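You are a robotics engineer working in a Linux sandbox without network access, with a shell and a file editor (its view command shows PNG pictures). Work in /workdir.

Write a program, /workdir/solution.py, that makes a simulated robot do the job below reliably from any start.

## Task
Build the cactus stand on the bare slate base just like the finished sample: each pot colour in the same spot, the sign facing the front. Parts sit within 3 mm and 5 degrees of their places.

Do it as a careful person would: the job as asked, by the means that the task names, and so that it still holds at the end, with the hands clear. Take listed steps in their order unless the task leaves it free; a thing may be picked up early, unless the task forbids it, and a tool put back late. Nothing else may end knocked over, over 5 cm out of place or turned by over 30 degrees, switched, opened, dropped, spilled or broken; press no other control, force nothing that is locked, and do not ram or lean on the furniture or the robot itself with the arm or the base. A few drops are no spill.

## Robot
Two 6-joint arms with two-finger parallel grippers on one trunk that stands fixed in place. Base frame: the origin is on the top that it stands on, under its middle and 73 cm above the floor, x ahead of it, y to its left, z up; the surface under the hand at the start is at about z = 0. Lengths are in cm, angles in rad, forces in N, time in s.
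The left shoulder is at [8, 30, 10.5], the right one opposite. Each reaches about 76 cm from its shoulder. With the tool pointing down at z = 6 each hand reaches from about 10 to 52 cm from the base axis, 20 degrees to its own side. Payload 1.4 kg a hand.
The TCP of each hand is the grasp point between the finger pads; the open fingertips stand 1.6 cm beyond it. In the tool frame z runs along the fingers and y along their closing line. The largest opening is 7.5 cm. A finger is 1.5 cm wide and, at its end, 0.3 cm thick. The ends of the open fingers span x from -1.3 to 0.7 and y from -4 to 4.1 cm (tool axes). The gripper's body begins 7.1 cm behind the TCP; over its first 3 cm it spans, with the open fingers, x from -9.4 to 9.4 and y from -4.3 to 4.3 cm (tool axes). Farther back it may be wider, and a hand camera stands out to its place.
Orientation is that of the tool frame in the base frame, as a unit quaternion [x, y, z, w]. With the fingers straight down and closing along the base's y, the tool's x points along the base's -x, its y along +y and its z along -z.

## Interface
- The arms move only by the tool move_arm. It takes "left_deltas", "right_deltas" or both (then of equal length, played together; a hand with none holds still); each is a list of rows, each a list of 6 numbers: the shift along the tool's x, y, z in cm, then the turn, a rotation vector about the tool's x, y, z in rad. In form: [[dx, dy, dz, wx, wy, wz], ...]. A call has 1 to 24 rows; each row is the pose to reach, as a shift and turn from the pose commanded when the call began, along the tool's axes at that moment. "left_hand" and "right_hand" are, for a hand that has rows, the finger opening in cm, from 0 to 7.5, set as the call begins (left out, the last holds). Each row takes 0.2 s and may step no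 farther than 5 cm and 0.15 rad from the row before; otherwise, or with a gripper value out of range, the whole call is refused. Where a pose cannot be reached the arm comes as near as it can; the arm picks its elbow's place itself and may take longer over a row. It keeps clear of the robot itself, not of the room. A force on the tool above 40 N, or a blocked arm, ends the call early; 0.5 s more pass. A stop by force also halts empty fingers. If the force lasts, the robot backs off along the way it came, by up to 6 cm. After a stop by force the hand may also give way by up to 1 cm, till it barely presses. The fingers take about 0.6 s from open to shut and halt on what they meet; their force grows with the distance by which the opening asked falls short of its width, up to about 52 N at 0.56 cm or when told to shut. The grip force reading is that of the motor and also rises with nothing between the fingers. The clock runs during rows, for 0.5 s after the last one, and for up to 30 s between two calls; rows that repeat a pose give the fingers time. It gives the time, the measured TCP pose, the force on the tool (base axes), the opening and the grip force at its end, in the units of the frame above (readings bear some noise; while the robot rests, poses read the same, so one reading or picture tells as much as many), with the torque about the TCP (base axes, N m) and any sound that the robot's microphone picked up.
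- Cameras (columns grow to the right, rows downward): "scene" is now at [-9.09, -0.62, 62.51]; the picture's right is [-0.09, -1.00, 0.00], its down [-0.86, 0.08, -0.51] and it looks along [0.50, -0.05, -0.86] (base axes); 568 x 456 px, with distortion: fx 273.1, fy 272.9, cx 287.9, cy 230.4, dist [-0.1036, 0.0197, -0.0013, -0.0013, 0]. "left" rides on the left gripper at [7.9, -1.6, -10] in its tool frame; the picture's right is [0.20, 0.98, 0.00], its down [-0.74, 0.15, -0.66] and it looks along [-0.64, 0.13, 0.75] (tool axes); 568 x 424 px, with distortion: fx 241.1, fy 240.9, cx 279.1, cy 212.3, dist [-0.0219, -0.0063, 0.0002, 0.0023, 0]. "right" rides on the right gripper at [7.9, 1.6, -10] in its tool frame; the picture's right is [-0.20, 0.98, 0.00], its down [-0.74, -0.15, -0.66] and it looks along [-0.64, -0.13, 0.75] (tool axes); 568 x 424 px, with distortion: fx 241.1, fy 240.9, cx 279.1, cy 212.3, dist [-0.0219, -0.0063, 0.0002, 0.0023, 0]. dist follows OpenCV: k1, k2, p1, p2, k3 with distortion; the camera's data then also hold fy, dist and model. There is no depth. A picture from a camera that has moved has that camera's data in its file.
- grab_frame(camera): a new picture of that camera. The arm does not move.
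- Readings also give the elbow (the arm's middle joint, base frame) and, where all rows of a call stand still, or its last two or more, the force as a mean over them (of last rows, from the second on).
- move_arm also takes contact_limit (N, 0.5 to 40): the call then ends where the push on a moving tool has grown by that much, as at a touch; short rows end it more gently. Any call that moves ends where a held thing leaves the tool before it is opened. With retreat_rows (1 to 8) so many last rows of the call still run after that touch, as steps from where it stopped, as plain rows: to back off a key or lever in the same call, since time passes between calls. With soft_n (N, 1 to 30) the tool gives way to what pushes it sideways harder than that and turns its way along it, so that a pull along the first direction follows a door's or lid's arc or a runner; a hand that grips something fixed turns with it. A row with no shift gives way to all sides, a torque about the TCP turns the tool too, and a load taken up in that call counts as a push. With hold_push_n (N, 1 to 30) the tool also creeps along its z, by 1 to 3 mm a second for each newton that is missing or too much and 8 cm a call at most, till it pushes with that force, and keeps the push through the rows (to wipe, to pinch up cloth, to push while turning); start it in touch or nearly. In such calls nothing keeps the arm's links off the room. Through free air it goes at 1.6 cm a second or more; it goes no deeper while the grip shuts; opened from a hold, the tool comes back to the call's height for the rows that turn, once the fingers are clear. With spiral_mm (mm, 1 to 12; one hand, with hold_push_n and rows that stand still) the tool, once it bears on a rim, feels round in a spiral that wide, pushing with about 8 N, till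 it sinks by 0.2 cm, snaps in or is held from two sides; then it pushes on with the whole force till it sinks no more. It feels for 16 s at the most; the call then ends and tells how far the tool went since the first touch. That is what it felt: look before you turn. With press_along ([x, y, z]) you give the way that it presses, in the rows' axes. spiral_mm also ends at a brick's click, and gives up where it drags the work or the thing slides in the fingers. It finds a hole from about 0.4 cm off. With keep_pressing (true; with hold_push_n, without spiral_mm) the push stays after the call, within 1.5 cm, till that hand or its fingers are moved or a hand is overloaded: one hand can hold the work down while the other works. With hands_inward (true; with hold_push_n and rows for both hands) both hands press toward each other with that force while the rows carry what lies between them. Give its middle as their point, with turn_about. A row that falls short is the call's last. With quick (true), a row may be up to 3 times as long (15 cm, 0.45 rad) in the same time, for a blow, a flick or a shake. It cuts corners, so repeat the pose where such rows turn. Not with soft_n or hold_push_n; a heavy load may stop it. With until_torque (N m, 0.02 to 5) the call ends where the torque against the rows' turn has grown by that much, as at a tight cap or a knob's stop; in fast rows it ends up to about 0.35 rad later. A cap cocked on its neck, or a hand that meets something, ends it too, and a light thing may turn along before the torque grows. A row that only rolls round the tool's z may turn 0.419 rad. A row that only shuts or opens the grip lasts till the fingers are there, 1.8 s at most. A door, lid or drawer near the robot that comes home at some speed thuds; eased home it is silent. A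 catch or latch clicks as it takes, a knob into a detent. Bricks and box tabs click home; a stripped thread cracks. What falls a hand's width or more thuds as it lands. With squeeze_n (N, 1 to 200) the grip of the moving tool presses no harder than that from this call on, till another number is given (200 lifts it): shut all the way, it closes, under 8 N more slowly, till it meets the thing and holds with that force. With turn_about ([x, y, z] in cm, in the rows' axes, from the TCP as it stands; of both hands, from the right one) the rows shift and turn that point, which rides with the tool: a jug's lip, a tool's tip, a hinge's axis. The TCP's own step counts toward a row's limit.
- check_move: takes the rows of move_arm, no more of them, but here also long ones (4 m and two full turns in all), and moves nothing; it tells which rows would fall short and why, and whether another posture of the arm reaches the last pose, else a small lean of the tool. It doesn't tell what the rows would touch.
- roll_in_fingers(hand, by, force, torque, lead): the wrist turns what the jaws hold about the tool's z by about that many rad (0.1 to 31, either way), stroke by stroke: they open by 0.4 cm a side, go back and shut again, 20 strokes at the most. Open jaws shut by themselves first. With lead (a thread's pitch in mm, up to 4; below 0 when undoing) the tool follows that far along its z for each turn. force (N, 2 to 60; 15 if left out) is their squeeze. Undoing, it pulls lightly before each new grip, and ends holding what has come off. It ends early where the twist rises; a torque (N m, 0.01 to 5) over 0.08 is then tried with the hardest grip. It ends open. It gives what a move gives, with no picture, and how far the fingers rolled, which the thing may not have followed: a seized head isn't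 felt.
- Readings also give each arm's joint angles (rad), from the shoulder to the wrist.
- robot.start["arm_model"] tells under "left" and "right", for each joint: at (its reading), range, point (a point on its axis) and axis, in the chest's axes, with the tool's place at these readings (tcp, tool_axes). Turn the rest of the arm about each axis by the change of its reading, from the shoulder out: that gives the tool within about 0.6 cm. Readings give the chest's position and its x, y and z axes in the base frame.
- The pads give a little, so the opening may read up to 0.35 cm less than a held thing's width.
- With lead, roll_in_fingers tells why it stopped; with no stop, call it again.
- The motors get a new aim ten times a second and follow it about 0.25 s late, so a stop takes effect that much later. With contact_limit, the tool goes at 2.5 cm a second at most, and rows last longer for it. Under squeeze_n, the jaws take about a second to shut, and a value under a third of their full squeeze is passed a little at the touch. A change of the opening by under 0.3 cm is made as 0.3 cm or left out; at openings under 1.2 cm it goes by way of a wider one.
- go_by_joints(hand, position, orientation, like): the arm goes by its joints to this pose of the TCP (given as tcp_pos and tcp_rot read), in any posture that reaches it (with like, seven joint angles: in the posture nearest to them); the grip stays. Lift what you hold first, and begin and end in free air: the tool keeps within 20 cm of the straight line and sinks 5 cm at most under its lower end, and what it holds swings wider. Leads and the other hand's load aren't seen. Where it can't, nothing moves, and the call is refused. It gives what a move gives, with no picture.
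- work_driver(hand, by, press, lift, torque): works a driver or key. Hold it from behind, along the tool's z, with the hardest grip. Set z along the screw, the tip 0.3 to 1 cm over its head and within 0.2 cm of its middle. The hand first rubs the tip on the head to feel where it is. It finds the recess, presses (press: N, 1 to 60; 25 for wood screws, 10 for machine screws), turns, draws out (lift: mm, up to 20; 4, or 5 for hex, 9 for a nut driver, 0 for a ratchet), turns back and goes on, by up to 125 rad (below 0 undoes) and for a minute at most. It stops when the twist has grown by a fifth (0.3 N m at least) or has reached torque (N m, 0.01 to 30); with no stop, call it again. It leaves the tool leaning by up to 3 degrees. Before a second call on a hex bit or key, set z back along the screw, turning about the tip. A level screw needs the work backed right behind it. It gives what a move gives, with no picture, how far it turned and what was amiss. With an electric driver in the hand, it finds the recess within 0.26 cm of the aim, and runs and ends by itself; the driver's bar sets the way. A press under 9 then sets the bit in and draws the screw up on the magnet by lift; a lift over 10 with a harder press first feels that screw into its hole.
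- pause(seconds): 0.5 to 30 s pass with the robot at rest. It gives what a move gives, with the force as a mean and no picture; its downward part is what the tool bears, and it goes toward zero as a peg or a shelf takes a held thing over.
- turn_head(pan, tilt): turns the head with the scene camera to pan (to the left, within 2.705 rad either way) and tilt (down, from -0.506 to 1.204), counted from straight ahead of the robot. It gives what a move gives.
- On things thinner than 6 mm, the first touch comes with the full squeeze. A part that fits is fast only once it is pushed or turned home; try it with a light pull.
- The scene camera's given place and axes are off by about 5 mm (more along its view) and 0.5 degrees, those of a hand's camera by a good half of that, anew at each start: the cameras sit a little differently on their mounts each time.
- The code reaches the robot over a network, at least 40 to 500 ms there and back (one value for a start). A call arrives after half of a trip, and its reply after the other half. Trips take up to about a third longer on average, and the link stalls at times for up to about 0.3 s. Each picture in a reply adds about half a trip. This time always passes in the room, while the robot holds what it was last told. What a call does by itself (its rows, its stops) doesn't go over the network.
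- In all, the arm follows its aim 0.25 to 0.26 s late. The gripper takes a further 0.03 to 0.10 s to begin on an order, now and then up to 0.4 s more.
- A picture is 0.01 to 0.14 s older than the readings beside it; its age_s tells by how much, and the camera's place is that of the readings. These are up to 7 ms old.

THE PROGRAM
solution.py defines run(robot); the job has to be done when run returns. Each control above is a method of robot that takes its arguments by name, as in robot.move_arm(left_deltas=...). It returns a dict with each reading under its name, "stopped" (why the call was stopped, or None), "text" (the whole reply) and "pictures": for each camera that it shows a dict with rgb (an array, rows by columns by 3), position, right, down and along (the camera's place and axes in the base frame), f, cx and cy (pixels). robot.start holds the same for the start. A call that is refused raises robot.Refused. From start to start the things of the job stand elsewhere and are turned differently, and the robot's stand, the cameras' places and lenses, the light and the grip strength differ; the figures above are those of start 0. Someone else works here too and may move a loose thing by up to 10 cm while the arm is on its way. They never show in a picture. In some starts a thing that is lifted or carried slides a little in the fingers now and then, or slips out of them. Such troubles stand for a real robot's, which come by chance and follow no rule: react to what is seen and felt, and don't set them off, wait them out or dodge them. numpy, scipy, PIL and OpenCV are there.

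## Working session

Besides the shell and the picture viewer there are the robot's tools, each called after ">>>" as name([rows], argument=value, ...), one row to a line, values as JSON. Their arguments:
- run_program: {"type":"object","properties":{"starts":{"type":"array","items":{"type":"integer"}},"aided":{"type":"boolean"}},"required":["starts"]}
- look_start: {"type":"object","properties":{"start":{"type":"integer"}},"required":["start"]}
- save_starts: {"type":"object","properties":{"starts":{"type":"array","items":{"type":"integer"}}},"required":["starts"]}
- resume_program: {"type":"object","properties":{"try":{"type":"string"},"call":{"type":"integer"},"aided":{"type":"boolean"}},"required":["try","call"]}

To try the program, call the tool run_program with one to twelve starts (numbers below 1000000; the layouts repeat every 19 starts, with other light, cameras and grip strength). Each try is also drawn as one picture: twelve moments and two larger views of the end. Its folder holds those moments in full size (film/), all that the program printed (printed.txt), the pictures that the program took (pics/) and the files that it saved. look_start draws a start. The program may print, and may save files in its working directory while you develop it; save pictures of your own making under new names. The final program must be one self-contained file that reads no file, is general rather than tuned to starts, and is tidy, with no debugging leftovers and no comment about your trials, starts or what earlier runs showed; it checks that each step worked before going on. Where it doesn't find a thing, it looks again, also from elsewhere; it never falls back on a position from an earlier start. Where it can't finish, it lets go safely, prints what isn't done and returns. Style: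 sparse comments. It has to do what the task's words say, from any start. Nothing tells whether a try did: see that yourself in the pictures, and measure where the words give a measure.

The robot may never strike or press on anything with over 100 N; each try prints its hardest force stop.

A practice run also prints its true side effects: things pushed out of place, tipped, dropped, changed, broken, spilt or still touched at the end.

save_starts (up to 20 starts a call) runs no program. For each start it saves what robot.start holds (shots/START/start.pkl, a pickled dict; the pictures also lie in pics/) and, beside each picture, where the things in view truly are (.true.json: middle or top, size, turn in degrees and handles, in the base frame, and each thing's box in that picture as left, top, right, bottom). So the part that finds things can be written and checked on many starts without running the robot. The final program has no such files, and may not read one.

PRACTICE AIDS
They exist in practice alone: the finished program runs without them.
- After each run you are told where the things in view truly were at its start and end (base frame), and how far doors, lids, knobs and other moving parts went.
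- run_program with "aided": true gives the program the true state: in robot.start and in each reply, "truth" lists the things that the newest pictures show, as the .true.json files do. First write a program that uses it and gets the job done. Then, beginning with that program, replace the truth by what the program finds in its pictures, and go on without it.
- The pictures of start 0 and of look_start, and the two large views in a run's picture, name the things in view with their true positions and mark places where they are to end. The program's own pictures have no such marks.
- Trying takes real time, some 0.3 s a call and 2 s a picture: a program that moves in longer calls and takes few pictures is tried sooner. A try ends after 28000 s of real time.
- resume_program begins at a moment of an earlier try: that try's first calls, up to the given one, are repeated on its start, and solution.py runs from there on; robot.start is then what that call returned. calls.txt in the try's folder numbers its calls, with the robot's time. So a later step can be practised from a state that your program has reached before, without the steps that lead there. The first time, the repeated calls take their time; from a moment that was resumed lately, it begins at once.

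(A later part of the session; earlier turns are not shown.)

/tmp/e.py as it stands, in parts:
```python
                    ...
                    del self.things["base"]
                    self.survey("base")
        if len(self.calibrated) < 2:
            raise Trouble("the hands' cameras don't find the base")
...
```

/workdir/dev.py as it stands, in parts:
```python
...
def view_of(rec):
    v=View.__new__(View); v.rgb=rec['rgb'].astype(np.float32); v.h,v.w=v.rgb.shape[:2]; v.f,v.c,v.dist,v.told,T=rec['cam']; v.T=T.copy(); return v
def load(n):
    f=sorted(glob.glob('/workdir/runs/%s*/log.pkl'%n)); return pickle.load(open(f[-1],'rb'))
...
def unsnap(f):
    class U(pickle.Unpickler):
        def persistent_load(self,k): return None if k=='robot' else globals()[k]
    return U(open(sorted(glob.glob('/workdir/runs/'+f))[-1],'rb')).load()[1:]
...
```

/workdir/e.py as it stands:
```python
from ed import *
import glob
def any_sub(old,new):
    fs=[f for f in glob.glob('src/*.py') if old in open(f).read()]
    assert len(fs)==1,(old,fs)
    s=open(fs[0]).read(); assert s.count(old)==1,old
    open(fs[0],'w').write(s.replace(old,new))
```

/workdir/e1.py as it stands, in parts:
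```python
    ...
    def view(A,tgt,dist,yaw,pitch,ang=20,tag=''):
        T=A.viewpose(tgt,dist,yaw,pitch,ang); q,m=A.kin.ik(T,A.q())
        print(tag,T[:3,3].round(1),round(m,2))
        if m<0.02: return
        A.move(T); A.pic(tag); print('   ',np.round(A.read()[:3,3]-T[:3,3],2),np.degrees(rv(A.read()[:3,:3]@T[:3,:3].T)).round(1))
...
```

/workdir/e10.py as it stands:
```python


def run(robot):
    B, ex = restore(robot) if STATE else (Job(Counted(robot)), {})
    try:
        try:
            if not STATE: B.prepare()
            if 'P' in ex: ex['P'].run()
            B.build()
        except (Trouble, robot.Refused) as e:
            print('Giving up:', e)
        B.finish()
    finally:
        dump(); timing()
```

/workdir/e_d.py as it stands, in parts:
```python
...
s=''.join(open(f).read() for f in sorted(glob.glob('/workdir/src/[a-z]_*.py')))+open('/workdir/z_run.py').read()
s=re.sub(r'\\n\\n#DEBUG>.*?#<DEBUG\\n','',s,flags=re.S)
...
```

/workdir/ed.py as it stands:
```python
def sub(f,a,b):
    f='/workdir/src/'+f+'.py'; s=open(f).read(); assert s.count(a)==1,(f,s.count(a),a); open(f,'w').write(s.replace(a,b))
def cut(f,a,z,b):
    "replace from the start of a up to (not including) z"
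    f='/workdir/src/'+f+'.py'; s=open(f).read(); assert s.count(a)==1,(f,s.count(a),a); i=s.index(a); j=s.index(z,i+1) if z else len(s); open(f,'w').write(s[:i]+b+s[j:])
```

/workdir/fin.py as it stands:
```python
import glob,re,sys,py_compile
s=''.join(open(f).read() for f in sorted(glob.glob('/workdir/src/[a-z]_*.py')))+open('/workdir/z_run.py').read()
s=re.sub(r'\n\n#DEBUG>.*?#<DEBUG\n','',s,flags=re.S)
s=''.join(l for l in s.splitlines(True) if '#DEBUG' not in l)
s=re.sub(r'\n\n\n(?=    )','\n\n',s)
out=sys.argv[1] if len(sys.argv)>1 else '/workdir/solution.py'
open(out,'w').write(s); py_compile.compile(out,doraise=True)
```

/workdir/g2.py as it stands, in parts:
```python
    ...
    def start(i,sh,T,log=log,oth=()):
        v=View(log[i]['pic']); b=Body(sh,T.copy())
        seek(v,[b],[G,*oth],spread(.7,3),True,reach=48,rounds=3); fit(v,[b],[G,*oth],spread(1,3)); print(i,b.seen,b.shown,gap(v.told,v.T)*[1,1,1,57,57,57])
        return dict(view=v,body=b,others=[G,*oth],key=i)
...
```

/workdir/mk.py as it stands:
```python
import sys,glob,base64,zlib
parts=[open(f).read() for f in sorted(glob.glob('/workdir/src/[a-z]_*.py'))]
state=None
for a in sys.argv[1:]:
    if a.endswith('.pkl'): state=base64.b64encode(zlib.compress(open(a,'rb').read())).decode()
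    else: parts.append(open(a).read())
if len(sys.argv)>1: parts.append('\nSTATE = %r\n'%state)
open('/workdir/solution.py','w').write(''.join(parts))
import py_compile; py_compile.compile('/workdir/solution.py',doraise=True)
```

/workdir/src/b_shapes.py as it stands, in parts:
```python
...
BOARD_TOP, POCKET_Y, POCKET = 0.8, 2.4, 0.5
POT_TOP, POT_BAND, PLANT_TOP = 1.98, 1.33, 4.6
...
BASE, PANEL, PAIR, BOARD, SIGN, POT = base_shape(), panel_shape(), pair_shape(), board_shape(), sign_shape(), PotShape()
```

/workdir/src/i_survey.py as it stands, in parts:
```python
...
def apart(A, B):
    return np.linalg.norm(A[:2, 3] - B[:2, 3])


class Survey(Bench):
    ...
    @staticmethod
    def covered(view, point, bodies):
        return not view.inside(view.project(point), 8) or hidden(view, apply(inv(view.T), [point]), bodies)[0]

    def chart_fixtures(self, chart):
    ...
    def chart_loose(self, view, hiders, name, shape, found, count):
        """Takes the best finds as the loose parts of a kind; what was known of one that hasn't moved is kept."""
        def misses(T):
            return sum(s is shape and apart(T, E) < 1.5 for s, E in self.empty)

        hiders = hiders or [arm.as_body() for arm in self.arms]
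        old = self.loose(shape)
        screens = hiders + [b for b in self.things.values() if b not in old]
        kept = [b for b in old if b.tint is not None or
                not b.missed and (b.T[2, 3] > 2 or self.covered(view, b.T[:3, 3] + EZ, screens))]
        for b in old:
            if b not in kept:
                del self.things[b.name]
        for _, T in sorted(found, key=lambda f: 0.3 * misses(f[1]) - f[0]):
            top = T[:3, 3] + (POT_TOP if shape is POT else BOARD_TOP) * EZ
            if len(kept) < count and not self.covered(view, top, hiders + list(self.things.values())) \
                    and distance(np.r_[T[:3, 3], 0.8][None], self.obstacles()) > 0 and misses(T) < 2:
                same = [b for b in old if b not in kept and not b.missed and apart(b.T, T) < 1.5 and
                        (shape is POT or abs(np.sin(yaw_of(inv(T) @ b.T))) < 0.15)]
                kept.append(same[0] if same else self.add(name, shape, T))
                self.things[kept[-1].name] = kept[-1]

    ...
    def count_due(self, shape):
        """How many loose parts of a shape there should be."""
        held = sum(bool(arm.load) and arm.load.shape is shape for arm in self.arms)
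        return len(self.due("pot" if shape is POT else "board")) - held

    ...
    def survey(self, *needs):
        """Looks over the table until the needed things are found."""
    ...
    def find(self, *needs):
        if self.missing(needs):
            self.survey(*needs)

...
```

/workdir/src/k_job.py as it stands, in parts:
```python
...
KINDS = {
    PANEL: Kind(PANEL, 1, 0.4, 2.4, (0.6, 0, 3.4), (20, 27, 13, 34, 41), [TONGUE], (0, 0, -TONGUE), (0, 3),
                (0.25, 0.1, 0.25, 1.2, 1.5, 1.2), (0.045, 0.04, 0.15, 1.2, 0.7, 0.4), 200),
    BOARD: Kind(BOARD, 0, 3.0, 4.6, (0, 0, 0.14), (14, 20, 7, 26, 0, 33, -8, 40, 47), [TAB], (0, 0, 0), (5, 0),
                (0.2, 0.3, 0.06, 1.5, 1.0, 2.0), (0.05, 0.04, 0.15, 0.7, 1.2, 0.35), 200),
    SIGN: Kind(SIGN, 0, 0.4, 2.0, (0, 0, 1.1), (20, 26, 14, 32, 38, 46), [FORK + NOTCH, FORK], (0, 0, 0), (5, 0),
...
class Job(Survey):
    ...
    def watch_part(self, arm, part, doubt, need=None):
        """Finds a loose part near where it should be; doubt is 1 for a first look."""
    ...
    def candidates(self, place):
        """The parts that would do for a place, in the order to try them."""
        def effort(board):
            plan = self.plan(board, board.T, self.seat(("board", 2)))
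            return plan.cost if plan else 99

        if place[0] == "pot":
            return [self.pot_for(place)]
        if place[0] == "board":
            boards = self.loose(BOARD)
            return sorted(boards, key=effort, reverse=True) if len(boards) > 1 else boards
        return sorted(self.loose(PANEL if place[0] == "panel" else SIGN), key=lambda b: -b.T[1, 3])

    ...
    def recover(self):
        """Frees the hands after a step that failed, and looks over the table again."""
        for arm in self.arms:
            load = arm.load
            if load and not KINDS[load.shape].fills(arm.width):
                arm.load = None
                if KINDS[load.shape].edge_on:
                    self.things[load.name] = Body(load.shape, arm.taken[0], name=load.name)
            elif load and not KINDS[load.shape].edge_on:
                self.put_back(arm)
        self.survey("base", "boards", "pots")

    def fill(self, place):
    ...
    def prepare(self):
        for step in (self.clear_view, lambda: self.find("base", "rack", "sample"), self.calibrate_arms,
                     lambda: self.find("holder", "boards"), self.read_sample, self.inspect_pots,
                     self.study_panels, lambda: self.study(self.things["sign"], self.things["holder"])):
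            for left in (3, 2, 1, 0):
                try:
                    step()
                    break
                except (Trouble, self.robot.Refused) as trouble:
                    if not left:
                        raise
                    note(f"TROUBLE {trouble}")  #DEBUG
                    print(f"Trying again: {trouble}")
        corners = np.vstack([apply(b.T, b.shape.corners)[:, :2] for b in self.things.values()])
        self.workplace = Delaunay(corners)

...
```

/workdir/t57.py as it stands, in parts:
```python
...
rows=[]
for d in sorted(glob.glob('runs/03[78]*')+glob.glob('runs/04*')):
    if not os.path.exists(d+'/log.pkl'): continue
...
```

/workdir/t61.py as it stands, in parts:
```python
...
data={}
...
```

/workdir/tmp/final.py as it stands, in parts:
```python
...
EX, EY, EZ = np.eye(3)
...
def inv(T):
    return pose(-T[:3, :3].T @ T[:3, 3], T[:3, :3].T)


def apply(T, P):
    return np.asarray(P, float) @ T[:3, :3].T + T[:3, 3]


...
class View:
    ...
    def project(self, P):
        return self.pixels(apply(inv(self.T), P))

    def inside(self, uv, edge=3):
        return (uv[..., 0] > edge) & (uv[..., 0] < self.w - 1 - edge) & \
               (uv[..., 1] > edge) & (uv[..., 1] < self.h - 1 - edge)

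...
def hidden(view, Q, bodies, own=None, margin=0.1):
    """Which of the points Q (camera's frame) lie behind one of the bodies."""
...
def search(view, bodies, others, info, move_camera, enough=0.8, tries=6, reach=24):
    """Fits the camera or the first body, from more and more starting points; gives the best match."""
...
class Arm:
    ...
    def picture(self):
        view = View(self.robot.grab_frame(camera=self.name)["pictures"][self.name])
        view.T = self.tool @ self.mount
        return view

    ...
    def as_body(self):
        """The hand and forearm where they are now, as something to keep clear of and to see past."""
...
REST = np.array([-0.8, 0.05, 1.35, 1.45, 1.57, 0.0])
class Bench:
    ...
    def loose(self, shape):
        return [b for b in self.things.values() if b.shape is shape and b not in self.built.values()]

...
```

View /workdir/tmp/a.png

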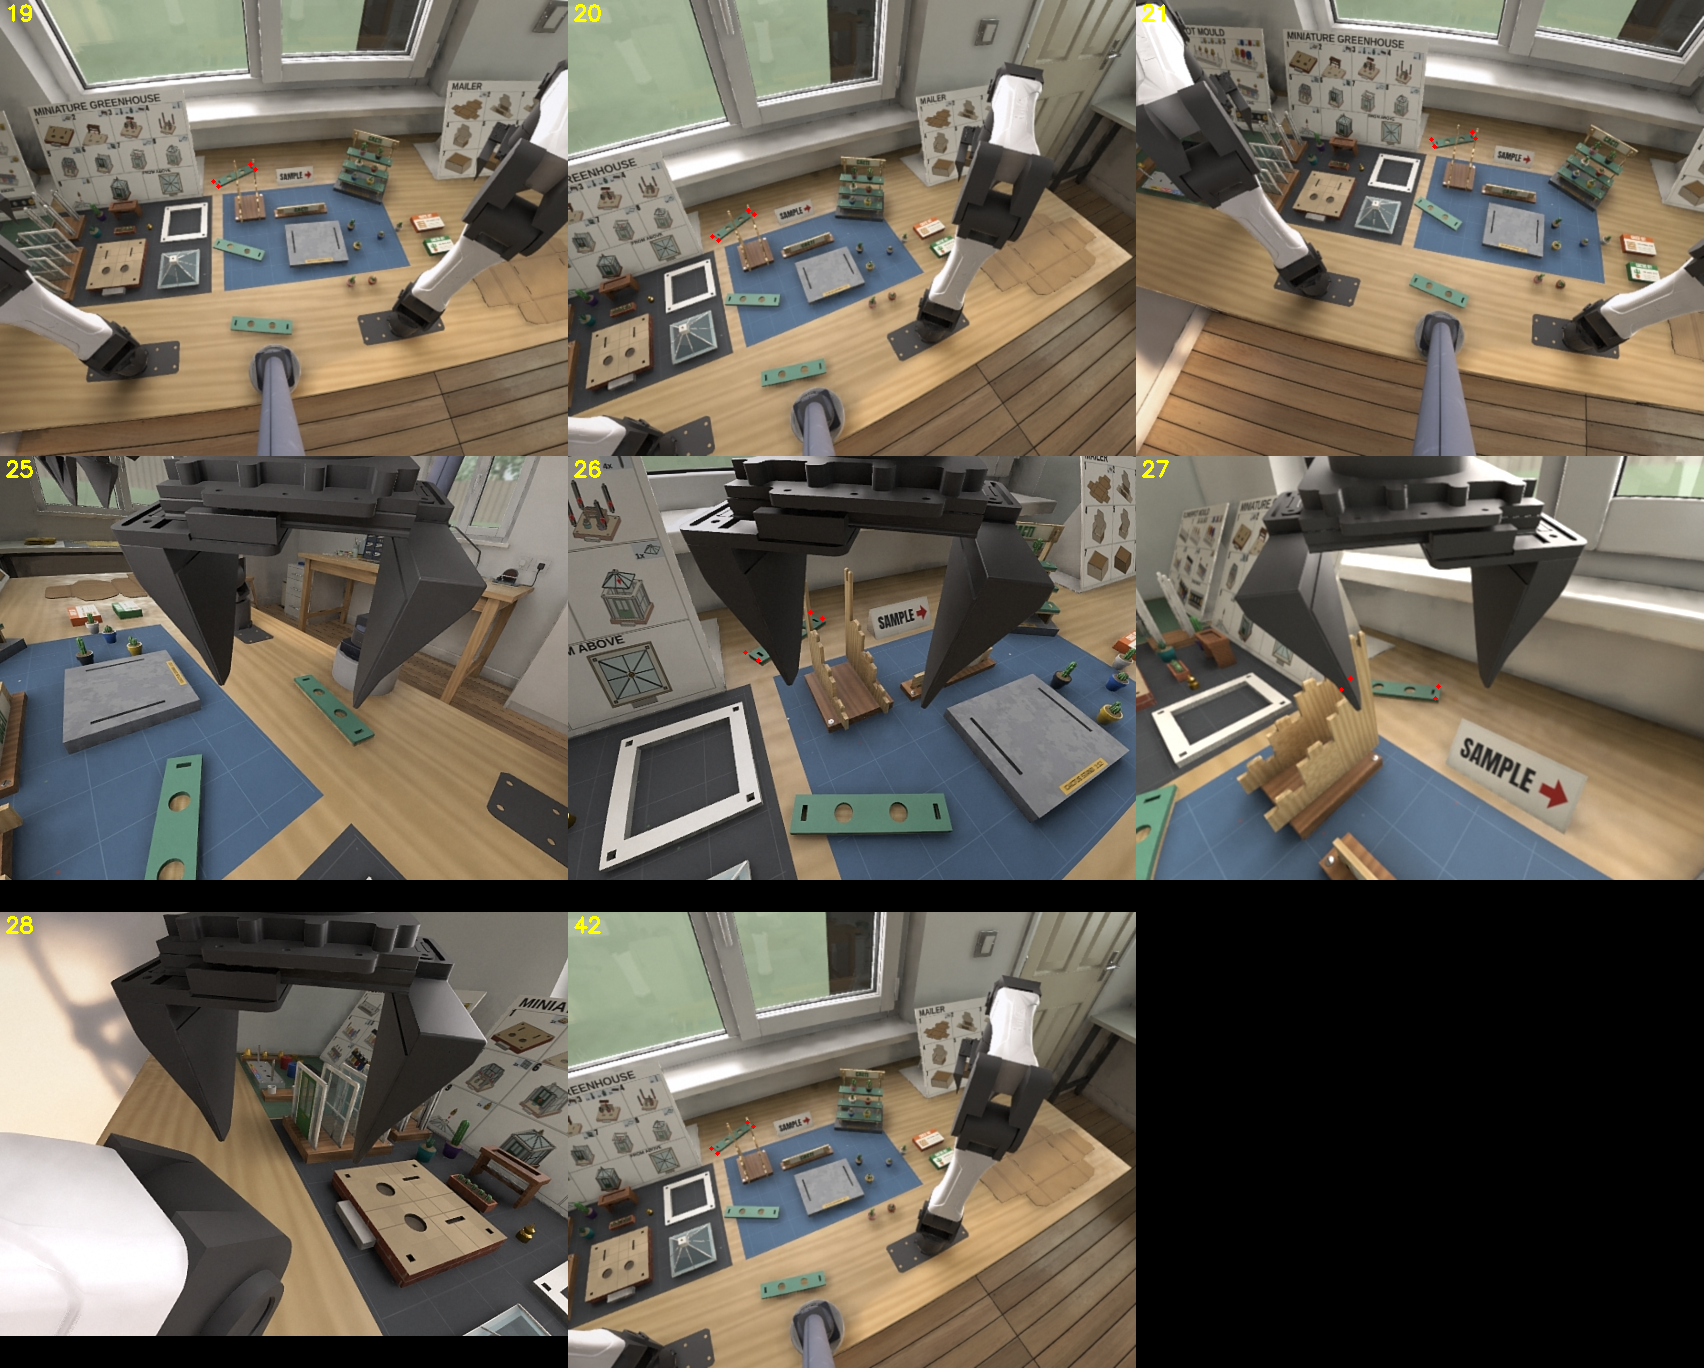

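```bash
cd /workdir && cat > tmp/ed5.py <<'EOF'
from e import *
any_sub('''    def covered(view, point, bodies):
        return not view.inside(view.project(point), 8) or hidden(view, apply(inv(view.T), [point]), bodies)[0]
''','''    def covered(view, shape, T, bodies):
        """Whether most of a pot or board is hidden, or out of the picture."""
        P = apply(T, [POT_TOP * EZ] if shape is POT else [(0, y, BOARD_TOP) for y in (-4, 0, 4)])
        return np.mean(~view.inside(view.project(P), 8) | hidden(view, apply(inv(view.T), P), bodies)) > 0.5
''')
any_sub('''self.covered(view, b.T[:3, 3] + EZ, screens))]''','''self.covered(view, shape, b.T, screens))]''')
any_sub('''            top = T[:3, 3] + (POT_TOP if shape is POT else BOARD_TOP) * EZ
            if len(kept) < count and not self.covered(view, top, hiders + list(self.things.values())) \\''','''            if len(kept) < count and not self.covered(view, shape, T, hiders + list(self.things.values())) \\''')
any_sub('''lambda: self.find("holder", "boards")''','''lambda: self.find("holder")''')
any_sub('''            boards = self.loose(BOARD)
''','''            self.find("boards")
            boards = self.loose(BOARD)
''')
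any_sub('''        self.survey("base", "boards", "pots")
''','''        self.survey("base")
''')
EOF
python tmp/ed5.py; grep -n "covered" src/*.py | cut -c1-140; cat > t66.py <<'EOF'
from dev import *
from multiprocessing import Pool
class R:
    def __init__(s): s.start=pickle.load(open('/workdir/shots/0/start.pkl','rb'))
def work(d):
    L=pickle.load(open(d+'/log.pkl','rb')); r=L[0]; v=view_of(r); B=Job(R())
    for A in B.arms: A.motor=REST.copy(); A.width=7.5
    B.overviews=lambda: iter([(v,[])])
    try: B.survey('base')
    except Trouble as e: return d+str(e)
    old=[t[1:3] for t in r['kw']['things'] if t[0][:3] in('boa','pot')]; new=[(b.name,b.T[:2,3].round(1).tolist()) for b in B.things.values() if b.shape in (BOARD,POT)]
    return d[5:]+' boards %d pots %d new %s lost %s'%(len(B.loose(BOARD)),len(B.loose(POT)),[n for n in new if cdist([n[1]],old).min()>1],[o for o in old if cdist([o],[n[1] for n in new]).min()>1])
for o in Pool(2).imap(work,sorted(glob.glob('runs/038*')+glob.glob('runs/04[12]*'))): print(o,flush=True)
EOF
timeout 570 python t66.py
```

```text
src/c_vision.py:49:    covered = 0  # how far from its middle it has another colour than its own
src/c_vision.py:122:    k = (e["kind"] <= DARK) & (np.abs(e["P"][:, 1]) >= body.covered)
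src/i_survey.py:54:    def covered(view, shape, T, bodies):
src/i_survey.py:95:                not b.missed and (b.T[2, 3] > 2 or self.covered(view, shape, b.T, screens))]
src/i_survey.py:100:            if len(kept) < count and not self.covered(view, shape, T, hiders + list(self.things.values())) \
src/k_job.py:289:        part.covered = 5.3 * sign
038_start134 boards 3 pots 6 new [] lost []
038_start137 boards 3 pots 8 new [('pot 9', [21.8, -33.0]), ('pot 11', [21.8, -38.8])] lost []
038_start138 boards 3 pots 8 new [('pot 10', [21.5, -38.2]), ('pot 11', [25.2, -38.5])] lost []
038_start142 boards 3 pots 6 new [] lost [(21.0, -38.0), (25.5, -45.2)]
038_start143 boards 3 pots 8 new [] lost []
038_start145 boards 3 pots 7 new [('pot 9', [21.8, -38.5])] lost []
038_start149 boards 3 pots 7 new [] lost []
038_start151 boards 3 pots 8 new [('pot 10', [21.8, -38.8]), ('pot 11', [21.8, -41.8])] lost []
038_start152 boards 3 pots 7 new [('pot 10', [22.0, -38.8])] lost []
038_start157 boards 3 pots 6 new [] lost []
038_start163 boards 3 pots 7 new [('pot 10', [23.0, -38.2])] lost []
038_start169 boards 3 pots 6 new [] lost []
041_start183 boards 3 pots 6 new [] lost []
041_start184 boards 3 pots 7 new [('board 3', [57.8, 5.0])] lost []
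041_start185 boards 3 pots 6 new [] lost []
041_start186 boards 3 pots 6 new [] lost []
041_start187 boards 3 pots 6 new [] lost []
041_start188 boards 3 pots 5 new [] lost []
041_start189 boards 3 pots 8 new [] lost []
041_start190 boards 3 pots 6 new [] lost []
041_start191 boards 3 pots 7 new [] lost []
041_start192 boards 3 pots 8 new [] lost []
041_start193 boards 3 pots 7 new [] lost []
041_start194 boards 3 pots 7 new [] lost []
042_start188 boards 3 pots 6 new [] lost []
042_start192 boards 3 pots 6 new [] lost []
042_start195 boards 3 pots 6 new [] lost []
042_start196 boards 3 pots 7 new [] lost []
042_start197 boards 3 pots 6 new [] lost []
042_start198 boards 3 pots 8 new [] lost []
042_start199 boards 3 pots 7 new [] lost []
042_start200 boards 3 pots 8 new [] lost []
042_start201 boards 3 pots 8 new [] lost []
042_start202 boards 3 pots 7 new [] lost []
042_start203 boards 3 pots 7 new [('board 3', [59.5, 5.5])] lost []
042_start204 boards 3 pots 7 new [] lost []
```

```bash
cd /workdir && sed -i "s#sorted(glob.glob('runs/03\[78\]\*')+glob.glob('runs/04\*'))#sorted(glob.glob('runs/'+sys.argv[1]+'*'))#" t57.py && python t57.py 042 | cut -c1-250; grep -h "relay\|TROUBLE\|BLOCKED\|STOP\|SHORT" runs/042*/log.txt | grep -v "panel 2\|boards can" | cut -c1-150;  grep -h " grip " runs/042*/log.txt | awk '{for(i=1;i<=NF;i++) if($i ~ /^w=/){split($i,a,"="); if(a[2]+0>1.5 && a[2]+0<2.5) print a[2]}}' | sort -n | uniq -c | tr '\n' ' '; awk '/snapshot .* pot_2_1/{f=1} f{print; if(++n>45) exit}' runs/042_start201/log.txt | grep -v settle | cut -c1-170
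```

```text
66 attempts [ 0 63  3] taps in 1-attempt [ 0 53 10]
('0, -1', 'r') 11 multi 1 helped 11 n first [49. 52. 58.] n last [51. 54. 57.] leans [(24, 11)]
('0, 1', 'r') 11 multi 0 helped 11 n first [43. 45. 51.] n last [41. 41. 49.] leans [(24, 10), (19, 1)]
('1, -1', 'r') 11 multi 1 helped 11 n first [43. 48. 59.] n last [42. 45. 65.] leans [(24, 11)]
('1, 1', 'r') 11 multi 1 helped 11 n first [54. 58. 61.] n last [48. 53. 65.] leans [(24, 11)]
('2, -1', 'r') 11 multi 0 helped 11 n first [45. 48. 65.] n last [46. 46. 66.] leans [(24, 9), (29, 2)]
('2, 1', 'r') 11 multi 0 helped 11 n first [49. 49. 54.] n last [44. 46. 58.] leans [(24, 10), (8, 1)]
first correction x [-0.391 -0.1    0.077  0.335  0.486] z [-0.258 -0.199 -0.059  0.064  0.213]
042_188 416 0, -1 r 24 tries 2 ok True aside [(0.87, 61, (0.04)), (0.61, 57, (0.0)), (0.67, 57, (0.01)), (0.72, 60, (0.03)), (0.64, 58, (0.0))] taps [0.36 0.19 0.3  0.17] pitch 0.6
042_192 254 1, 1 r 24 tries 2 ok True aside [(0.59, 64, (-0.11)), (0.31, 61, (-0.0)), (0.65, 69, (0.17)), (0.46, 69, (0.02)), (0.56, 68, (0.13))] taps [0.61 0.56 0.12] pitch 0.0
042_202 277 1, -1 r 24 tries 2 ok True aside [(0.58, 48, (-0.01)), (0.73, 39, (-0.11)), (0.58, 45, (-0.01)), (0.8, 54, (-0.1)), (0.63, 52, (-0.06))] taps [0.4  0.32 0.15] pitch 0.5
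220 relay pot 14 r cost=8.16 opening=3. z=[-0.28,0.,-0.96] to=[18.,-33.]
334 relay pot 12 l cost=2.95 opening=3.8 z=[0.48,0.,-0.87] to=[18.,-21.]
184 relay pot 7 r cost=3.13 opening=3.8 z=[-0.45,0.,-0.89] to=[33.,-21.]
193 SHORT l text=left hand would fall short: row 3, 4 (row 3: the arm would meet the other arm; short by 0.5 cm and 0.017 rad; no clear posture reache
194 BLOCKED 
157 TROUBLE the board 4 isn't where it was 
330 TROUBLE the pot 8 isn't where it was 
17 TROUBLE the right hand's camera doesn't find the base where it was 
170 relay pot 6 r cost=5.4 opening=3.8 z=[-0.28,0.,-0.96] to=[30.,-24.]
173 TROUBLE the pot 6 isn't where it was 
179 TROUBLE the pot 7 isn't where it was 
184 relay pot 16 r cost=6.52 opening=3.8 z=[-0.28,0.,-0.96] to=[30.,-24.]
195 relay pot 10 r cost=7.68 opening=3. z=[-0.45,0.,-0.89] to=[24.,-27.]
      1 1.87      21 1.89      36 1.9      13 1.91 168 snapshot 308 pot_2_1 
169 part pot 6 l score=0.76 d=[0.01,-0.51,0.08,0.,-0.,-0.] n=123.
170 relay pot 6 r cost=5.4 opening=3.8 z=[-0.28,0.,-0.96] to=[30.,-24.]
171 part pot 6 r score=0.59 d=[-0.13,0.33,-0.02,-0.,-0.,0.] n=75.
172 part pot 6 r score=0.48 d=[-0.03,0.05,-0.01,-0.,-0.,0.] n=71.
173 TROUBLE the pot 6 isn't where it was 
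174 snapshot 327 trouble 
175 survey  things=[('rack', 43.8, 7.1, 0), ('holder', 40.5, -7.8, -1), ('sign', 40.5, -7.8, -1), ('base', 30.6, -10.8, 5), ('sample', 45.0, -36.6, -19), ('pot 7', 11.9, 
176 inspect pot 14 r score=0.89 d=[0.35,0.41,-0.1] tint=[2.07,0.73,0.7] planted=0.58
177 plan ('pot', 2, 1) pot 7 r cost=0.36 lean=24. turn=0.
178 part pot 7 r score=0.19 d=[0.03,-0.69,0.02,0.,-0.,0.] n=103.
179 TROUBLE the pot 7 isn't where it was 
180 snapshot 337 trouble 
181 survey  things=[('rack', 43.8, 7.1, 0), ('holder', 40.5, -7.8, -1), ('sign', 40.5, -7.8, -1), ('base', 30.6, -10.8, 5), ('sample', 45.0, -36.6, -19), ('pot 8', 42.2, 
182 inspect pot 16 l score=0.76 d=[0.25,-0.36,0.09] tint=[2.42,0.32,0.47] planted=0.61
183 part pot 16 l score=0.78 d=[0.12,0.01,0.02,0.,-0.,0.] n=118.
184 relay pot 16 r cost=6.52 opening=3.8 z=[-0.28,0.,-0.96] to=[30.,-24.]
185 part pot 16 r score=0.61 d=[-0.25,-0.1,-0.02,-0.,-0.,0.] n=75.
186 part pot 16 r score=0.57 d=[-0.13,-0.06,-0.01,0.,-0.,0.] n=70.
188 part pot 16 r score=0.67 d=[0.08,0.13,0.02,-0.,-0.,-0.] n=89.
190 grip r w=1.91 e=[0.07,0.06,0.04,0.5,-0.87,-0.54] f=[1.9,-0.6,-0.6]
191 load r score=0.64 loose=5. d=[-0.02,-0.04,-0.01,-0.08,-0.1,-0.] n=52. w=1.91
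192 load r score=0.6 loose=5. d=[0.02,-0.04,0.,-0.19,-0.31,0.] n=52. w=1.91
194 plan ('pot', 2, 1) pot 16 r cost=0.01 lean=24. turn=0.
195 part pot 16 r score=0.81 d=[-0.12,0.2,0.17,-0.,0.,-0.] n=116.
196 part pot 16 r score=0.85 d=[-0.1,-0.09,-0.08,-0.,-0.,-0.] n=117.
198 part pot 16 r score=0.87 d=[0.07,0.02,0.02,-0.,-0.,-0.] n=119.
200 grip r w=1.87 e=[0.02,0.,0.1,-0.01,-0.36,-0.1] f=[-0.5,0.9,0.2]
201 load r score=0.86 loose=5. d=[0.05,0.02,0.04,-0.05,-0.73,-0.] n=70. w=1.87
202 load r score=0.79 loose=5. d=[-0.01,0.02,-0.01,0.01,0.15,-0.] n=71. w=1.87
203 stand r score=0.79 d=[-0.04,0.02,0.01,0.22,0.08,0.07] sd=[0.06,0.04,0.03] lean=[-0.07,0.26]
204 aside l score=0.67 all=[0.67] s2=0.77 d=[0.22,0.,-0.12,0.02,-0.04,0.] sd=[0.04,0.06,0.04] n=54.
205 snapshot 407 hover 
206 load r score=0.8 loose=5. d=[-0.01,-0.03,-0.02,-0.31,0.08,-0.] n=66. w=1.87
207 stand r score=0.87 d=[-0.,0.04,0.02,-0.01,-0.03,-0.08] sd=[0.05,0.03,0.02] lean=[0.,0.37]
208 aside l score=0.62 all=[0.62] s2=0.77 d=[-0.05,-0.01,0.03,-0.02,0.01,-0.] sd=[0.05,0.06,0.06] n=37.
211 load r score=0.78 loose=5. d=[-0.03,-0.01,-0.,-0.11,0.69,0.] n=64. w=1.87
212 stand r score=0.89 d=[-0.09,-0.06,-0.11,-0.12,0.25,-0.07] sd=[0.04,0.03,0.02] lean=[0.04,0.28]
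213 aside l score=0.62 all=[0.62] s2=0.78 d=[0.07,0.01,-0.01,0.08,-0.06,-0.] sd=[0.04,0.06,0.04] n=54.
```

```bash
cd /workdir && grep -h -B1 "TROUBLE the \(pot\|board\).* isn't where" runs/0[34]*/log.txt | grep "part " | cut -c1-110; echo; grep -h "part pot\|part board" runs/0[34]*/log.txt | awk '{split($6,a,"="); if (a[2]<0.6) print}' | cut -c1-110 | head -50; cat > t64.py <<'EOF'
from t63 import *
def f(r):
    c=r[[3,4,5,6],1:8].reshape(-1,3); s=c.sum(1,keepdims=True)+100
    return np.median(c/s@np.array([(-10, -4, 14), (40, -33, -7), (39, -78, 39)]).T+np.log(s)*[6.6,0,0],0)
X=[];Y=[];Z=[];S2=[]
for S,Lo,Mo in data.values():
    A,B=np.array([f(s[0]) for s in S]),np.array([f(l[0]) for l in Lo]); B2=np.array([f((m[0] if m else l)[0]) for l,m in zip(Lo,Mo)])
    C=cdist(A,B)**2; X.append((np.diag(C)-C.min(0)).max()); Z.append(pdist(B).min()); S2+=list(np.linalg.norm(B-B2,axis=1))
    Y+=[C[k,j]-C[j,j] for k in range(6) for j in range(6) if k!=j]
print(np.sort(X)[::-1][:8],np.percentile(Y,[0,1,3,5,10,20,50]),np.sort(Z)[:8],np.percentile(S2,[50,80,90,97,100]))
EOF
python t64.py
```

```text
277 part pot 10 r score=0.02 d=[-0.06,-0.3,-0.,0.,-0.,-0.] n=99.
126 part board 4 r score=0. d=[0.,0.,0.,0.,0.,0.] n=252.
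186 part pot 7 r score=0.44 d=[0.02,-0.25,-0.02,0.,0.,0.] n=93.
363 part pot 11 l score=0.23 d=[0.08,-0.09,0.03,0.,0.,-0.] n=109.
266 part pot 11 r score=0.25 d=[0.85,-0.88,0.16,0.,-0.,-0.] n=112.
244 part pot 9 r score=0.3 d=[-1.76,-0.64,-0.13,-0.,-0.,-0.] n=112.
123 part board 4 l score=0. d=[0.,0.,0.,0.,0.,0.] n=252.
304 part pot 9 r score=-0.2 d=[0.01,-0.02,0.,0.,0.,-0.] n=96.
98 part board 4 l score=0. d=[-0.,0.02,-0.01,-0.01,-0.,0.] n=218.
471 part pot 11 l score=0.27 d=[0.56,-0.78,0.22,0.,0.,-0.] n=114.
512 part pot 27 r score=0.26 d=[1.06,0.34,0.15,-0.,-0.,-0.] n=106.
171 part board 3 r score=0. d=[0.,0.,0.,0.,0.,0.] n=252.
174 part board 4 r score=0.03 d=[-0.08,-0.,-0.01,-0.,-0.,0.03] n=231.
369 part pot 10 l score=0.39 d=[1.29,0.85,0.17,-0.,0.,-0.] n=85.
259 part pot 6 r score=0.16 d=[2.33,-0.07,0.34,0.,0.,-0.] n=115.
156 part board 4 r score=0. d=[0.,0.,0.,0.,0.,0.] n=252.
329 part pot 8 r score=0.12 d=[1.24,-0.61,0.13,-0.,0.,-0.] n=105.
172 part pot 6 r score=0.48 d=[-0.03,0.05,-0.01,-0.,-0.,0.] n=71.
178 part pot 7 r score=0.19 d=[0.03,-0.69,0.02,0.,-0.,0.] n=103.

277 part pot 10 r score=0.02 d=[-0.06,-0.3,-0.,0.,-0.,-0.] n=99.
126 part board 4 r score=0. d=[0.,0.,0.,0.,0.,0.] n=252.
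186 part pot 7 r score=0.44 d=[0.02,-0.25,-0.02,0.,0.,0.] n=93.
201 part pot 6 r score=0.52 d=[-0.1,-0.24,-0.,0.,-0.,0.] n=75.
363 part pot 11 l score=0.23 d=[0.08,-0.09,0.03,0.,0.,-0.] n=109.
266 part pot 11 r score=0.25 d=[0.85,-0.88,0.16,0.,-0.,-0.] n=112.
282 part pot 14 r score=0.52 d=[-0.06,0.03,-0.02,0.,-0.,-0.] n=96.
244 part pot 9 r score=0.3 d=[-1.76,-0.64,-0.13,-0.,-0.,-0.] n=112.
123 part board 4 l score=0. d=[0.,0.,0.,0.,0.,0.] n=252.
183 part pot 13 r score=0.54 d=[0.17,-0.08,0.02,-0.,-0.,-0.] n=93.
304 part pot 9 r score=-0.2 d=[0.01,-0.02,0.,0.,0.,-0.] n=96.
98 part board 4 l score=0. d=[-0.,0.02,-0.01,-0.01,-0.,0.] n=218.
197 part pot 12 r score=0.54 d=[0.13,-0.12,0.01,0.,0.,-0.] n=87.
214 part pot 12 r score=0.57 d=[0.01,0.02,-0.,0.,-0.,0.] n=97.
471 part pot 11 l score=0.27 d=[0.56,-0.78,0.22,0.,0.,-0.] n=114.
512 part pot 27 r score=0.26 d=[1.06,0.34,0.15,-0.,-0.,-0.] n=106.
171 part board 3 r score=0. d=[0.,0.,0.,0.,0.,0.] n=252.
174 part board 4 r score=0.03 d=[-0.08,-0.,-0.01,-0.,-0.,0.03] n=231.
369 part pot 10 l score=0.39 d=[1.29,0.85,0.17,-0.,0.,-0.] n=85.
194 part pot 8 r score=0.59 d=[0.09,-0.13,0.03,-0.,0.,-0.] n=106.
259 part pot 6 r score=0.16 d=[2.33,-0.07,0.34,0.,0.,-0.] n=115.
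222 part pot 14 r score=0.51 d=[0.02,0.,-0.,-0.,-0.,0.] n=84.
224 part pot 14 r score=0.54 d=[0.01,-0.1,-0.01,-0.,-0.,-0.] n=87.
156 part board 4 r score=0. d=[0.,0.,0.,0.,0.,0.] n=252.
329 part pot 8 r score=0.12 d=[1.24,-0.61,0.13,-0.,0.,-0.] n=105.
171 part pot 6 r score=0.59 d=[-0.13,0.33,-0.02,-0.,-0.,0.] n=75.
172 part pot 6 r score=0.48 d=[-0.03,0.05,-0.01,-0.,-0.,0.] n=71.
178 part pot 7 r score=0.19 d=[0.03,-0.69,0.02,0.,-0.,0.] n=103.
186 part pot 16 r score=0.57 d=[-0.13,-0.06,-0.01,0.,-0.,0.] n=70.
odd 040_start182 [2.  2.3 2.  1.8 2.3 1.9]
[8.685 5.761 4.796 0.477 0.    0.    0.    0.   ] [-8.685  4.445 10.456 14.499 20.598 30.739 72.421] [2.582 2.781 3.042 3.289 3.426 3.463 3.544 3.544] [0.997 2.08  2.897 3.854 6.29 ]
```

```bash
cd /workdir && cat > tmp/ed6.py <<'EOF'
from e import *
any_sub('''    def watch_part(self, arm, part, doubt, need=None):''','''    def watch_part(self, arm, part, doubt, enough=None):''')
any_sub('''        need = need or (0.4 if KINDS[part.shape].edge_on else 0.5)
        score = search(view, [part], others, info, False, need + 0.25, *((6, 40) if doubt > 0.5 else (1, 14)))
''','''        enough = enough or (0.65 if KINDS[part.shape].edge_on else 0.75)
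        need = enough - (0.33 if part.shape is POT else 0.25)
        score = search(view, [part], others, info, False, enough, *((6, 40) if doubt > 0.5 else (1, 14)))
''')
any_sub('''self.watch_part(arm, part, 1.0, 0.6)''','''self.watch_part(arm, part, 1.0, 0.85)''')
any_sub('''        hiders = hiders or [arm.as_body() for arm in self.arms]
        old = self.loose(shape)
''','''        from_head, hiders = not hiders, hiders or [arm.as_body() for arm in self.arms]
        old = self.loose(shape)
''')
any_sub('''            if b not in kept:
                del self.things[b.name]
        for _, T in sorted(found''','''            if b not in kept:
                del self.things[b.name]
            elif from_head and not self.covered(view, shape, b.T, screens) and all(apart(b.T, T) > 2 for _, T in found):
                b.tint = None
        for _, T in sorted(found''')
EOF
python tmp/ed6.py; sed -n '/def chart_loose/,/def chart_sample/p' src/i_survey.py
cat > t67.py <<'EOF'
from dev import *
for d in sorted(glob.glob('runs/04[12]*')):
    L=None
    for f in sorted(glob.glob(d+'/snap_*_trouble.pkl'))[:2]:
        job,ex=unsnap(f[5:]); n=int(f.split('_')[-2]); L=L or pickle.load(open(d+'/log.pkl','rb'))
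        i=[k for k,r in enumerate(L) if r['tag']=='snapshot %d trouble'%n][0]; S=[r for r in L[i:] if r['tag']=='survey']
        if not S or not job.wanted: continue
        v=view_of(S[0]); job.overviews=lambda: iter([(v,[])]); had=[b for b in job.loose(POT) if b.tint is not None]
        for A in job.arms: A.motor=REST.copy()
        job.survey('base'); print(f[5:],L[i-1]['tag'][8:40],'known',len(had),'reset',[(b.name,b.T[:2,3].round()) for b in had if b.tint is None],'cands',len(job.loose(POT))-len(had),'boards',len(job.loose(BOARD)),job.count_due(BOARD),flush=True)
EOF
timeout 500 python t67.py
```

```text
    def chart_loose(self, view, hiders, name, shape, found, count):
        """Takes the best finds as the loose parts of a kind; what was known of one that hasn't moved is kept."""
        def misses(T):
            return sum(s is shape and apart(T, E) < 1.5 for s, E in self.empty)

        from_head, hiders = not hiders, hiders or [arm.as_body() for arm in self.arms]
        old = self.loose(shape)
        screens = hiders + [b for b in self.things.values() if b not in old]
        kept = [b for b in old if b.tint is not None or
                not b.missed and (b.T[2, 3] > 2 or self.covered(view, shape, b.T, screens))]
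        for b in old:
            if b not in kept:
                del self.things[b.name]
            elif from_head and not self.covered(view, shape, b.T, screens) and all(apart(b.T, T) > 2 for _, T in found):
                b.tint = None
        for _, T in sorted(found, key=lambda f: 0.3 * misses(f[1]) - f[0]):
            if len(kept) < count and not self.covered(view, shape, T, hiders + list(self.things.values())) \
                    and distance(np.r_[T[:3, 3], 0.8][None], self.obstacles()) > 0 and misses(T) < 2:
                same = [b for b in old if b not in kept and not b.missed and apart(b.T, T) < 1.5 and
                        (shape is POT or abs(np.sin(yaw_of(inv(T) @ b.T))) < 0.15)]
                kept.append(same[0] if same else self.add(name, shape, T))
                self.things[kept[-1].name] = kept[-1]

    def chart_sample(self, chart):
041_start185/snap_208_trouble.pkl the board 4 isn't where it was known 6 reset [] cands 0 boards 3 3
041_start188/snap_1004_trouble.pkl not all pots can be found known 2 reset [] cands 0 boards 0 0
041_start188/snap_1156_trouble.pkl not all pots can be found known 2 reset [] cands 0 boards 0 0
041_start189/snap_346_trouble.pkl the right arm stopped: it fell s known 6 reset [] cands 0 boards 0 0
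041_start191/snap_329_trouble.pkl the board 3 isn't where it was known 6 reset [] cands 0 boards 1 1
041_start192/snap_1044_trouble.pkl the pots can't be found known 3 reset [] cands 0 boards 0 0
041_start192/snap_1083_trouble.pkl the pots can't be found known 3 reset [] cands 0 boards 0 0
041_start194/snap_448_trouble.pkl the pot 6 isn't where it was known 3 reset [] cands 0 boards 0 0
042_start196/snap_291_trouble.pkl the board 4 isn't where it was known 6 reset [] cands 1 boards 2 2
042_start197/snap_554_trouble.pkl the pot 8 isn't where it was known 1 reset [] cands 1 boards 0 0
042_start198/snap_157_trouble.pkl the panel 2 isn't where it was known 6 reset [] cands 2 boards 3 3
042_start198/snap_179_trouble.pkl the panel 2 isn't where it was known 6 reset [] cands 2 boards 3 3
042_start201/snap_327_trouble.pkl the pot 6 isn't where it was known 5 reset [('pot 7', array([ 12., -14.])), ('pot 8', array([ 42., -19.]))] cands 2 boards 0 0
042_start201/snap_337_trouble.pkl the pot 7 isn't where it was known 5 reset [('pot 8', array([ 42., -19.]))] cands 1 boards 0 0
```

```bash
cd /workdir && python fin.py tmp/final.py && python lint.py; cp -r src src_043 && python mk.py x_dev.py e10.py; rm -rf runs/037_* runs/039_*
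```

```text
attrs never read []
unused local points {'eye'}
2168 lines
```

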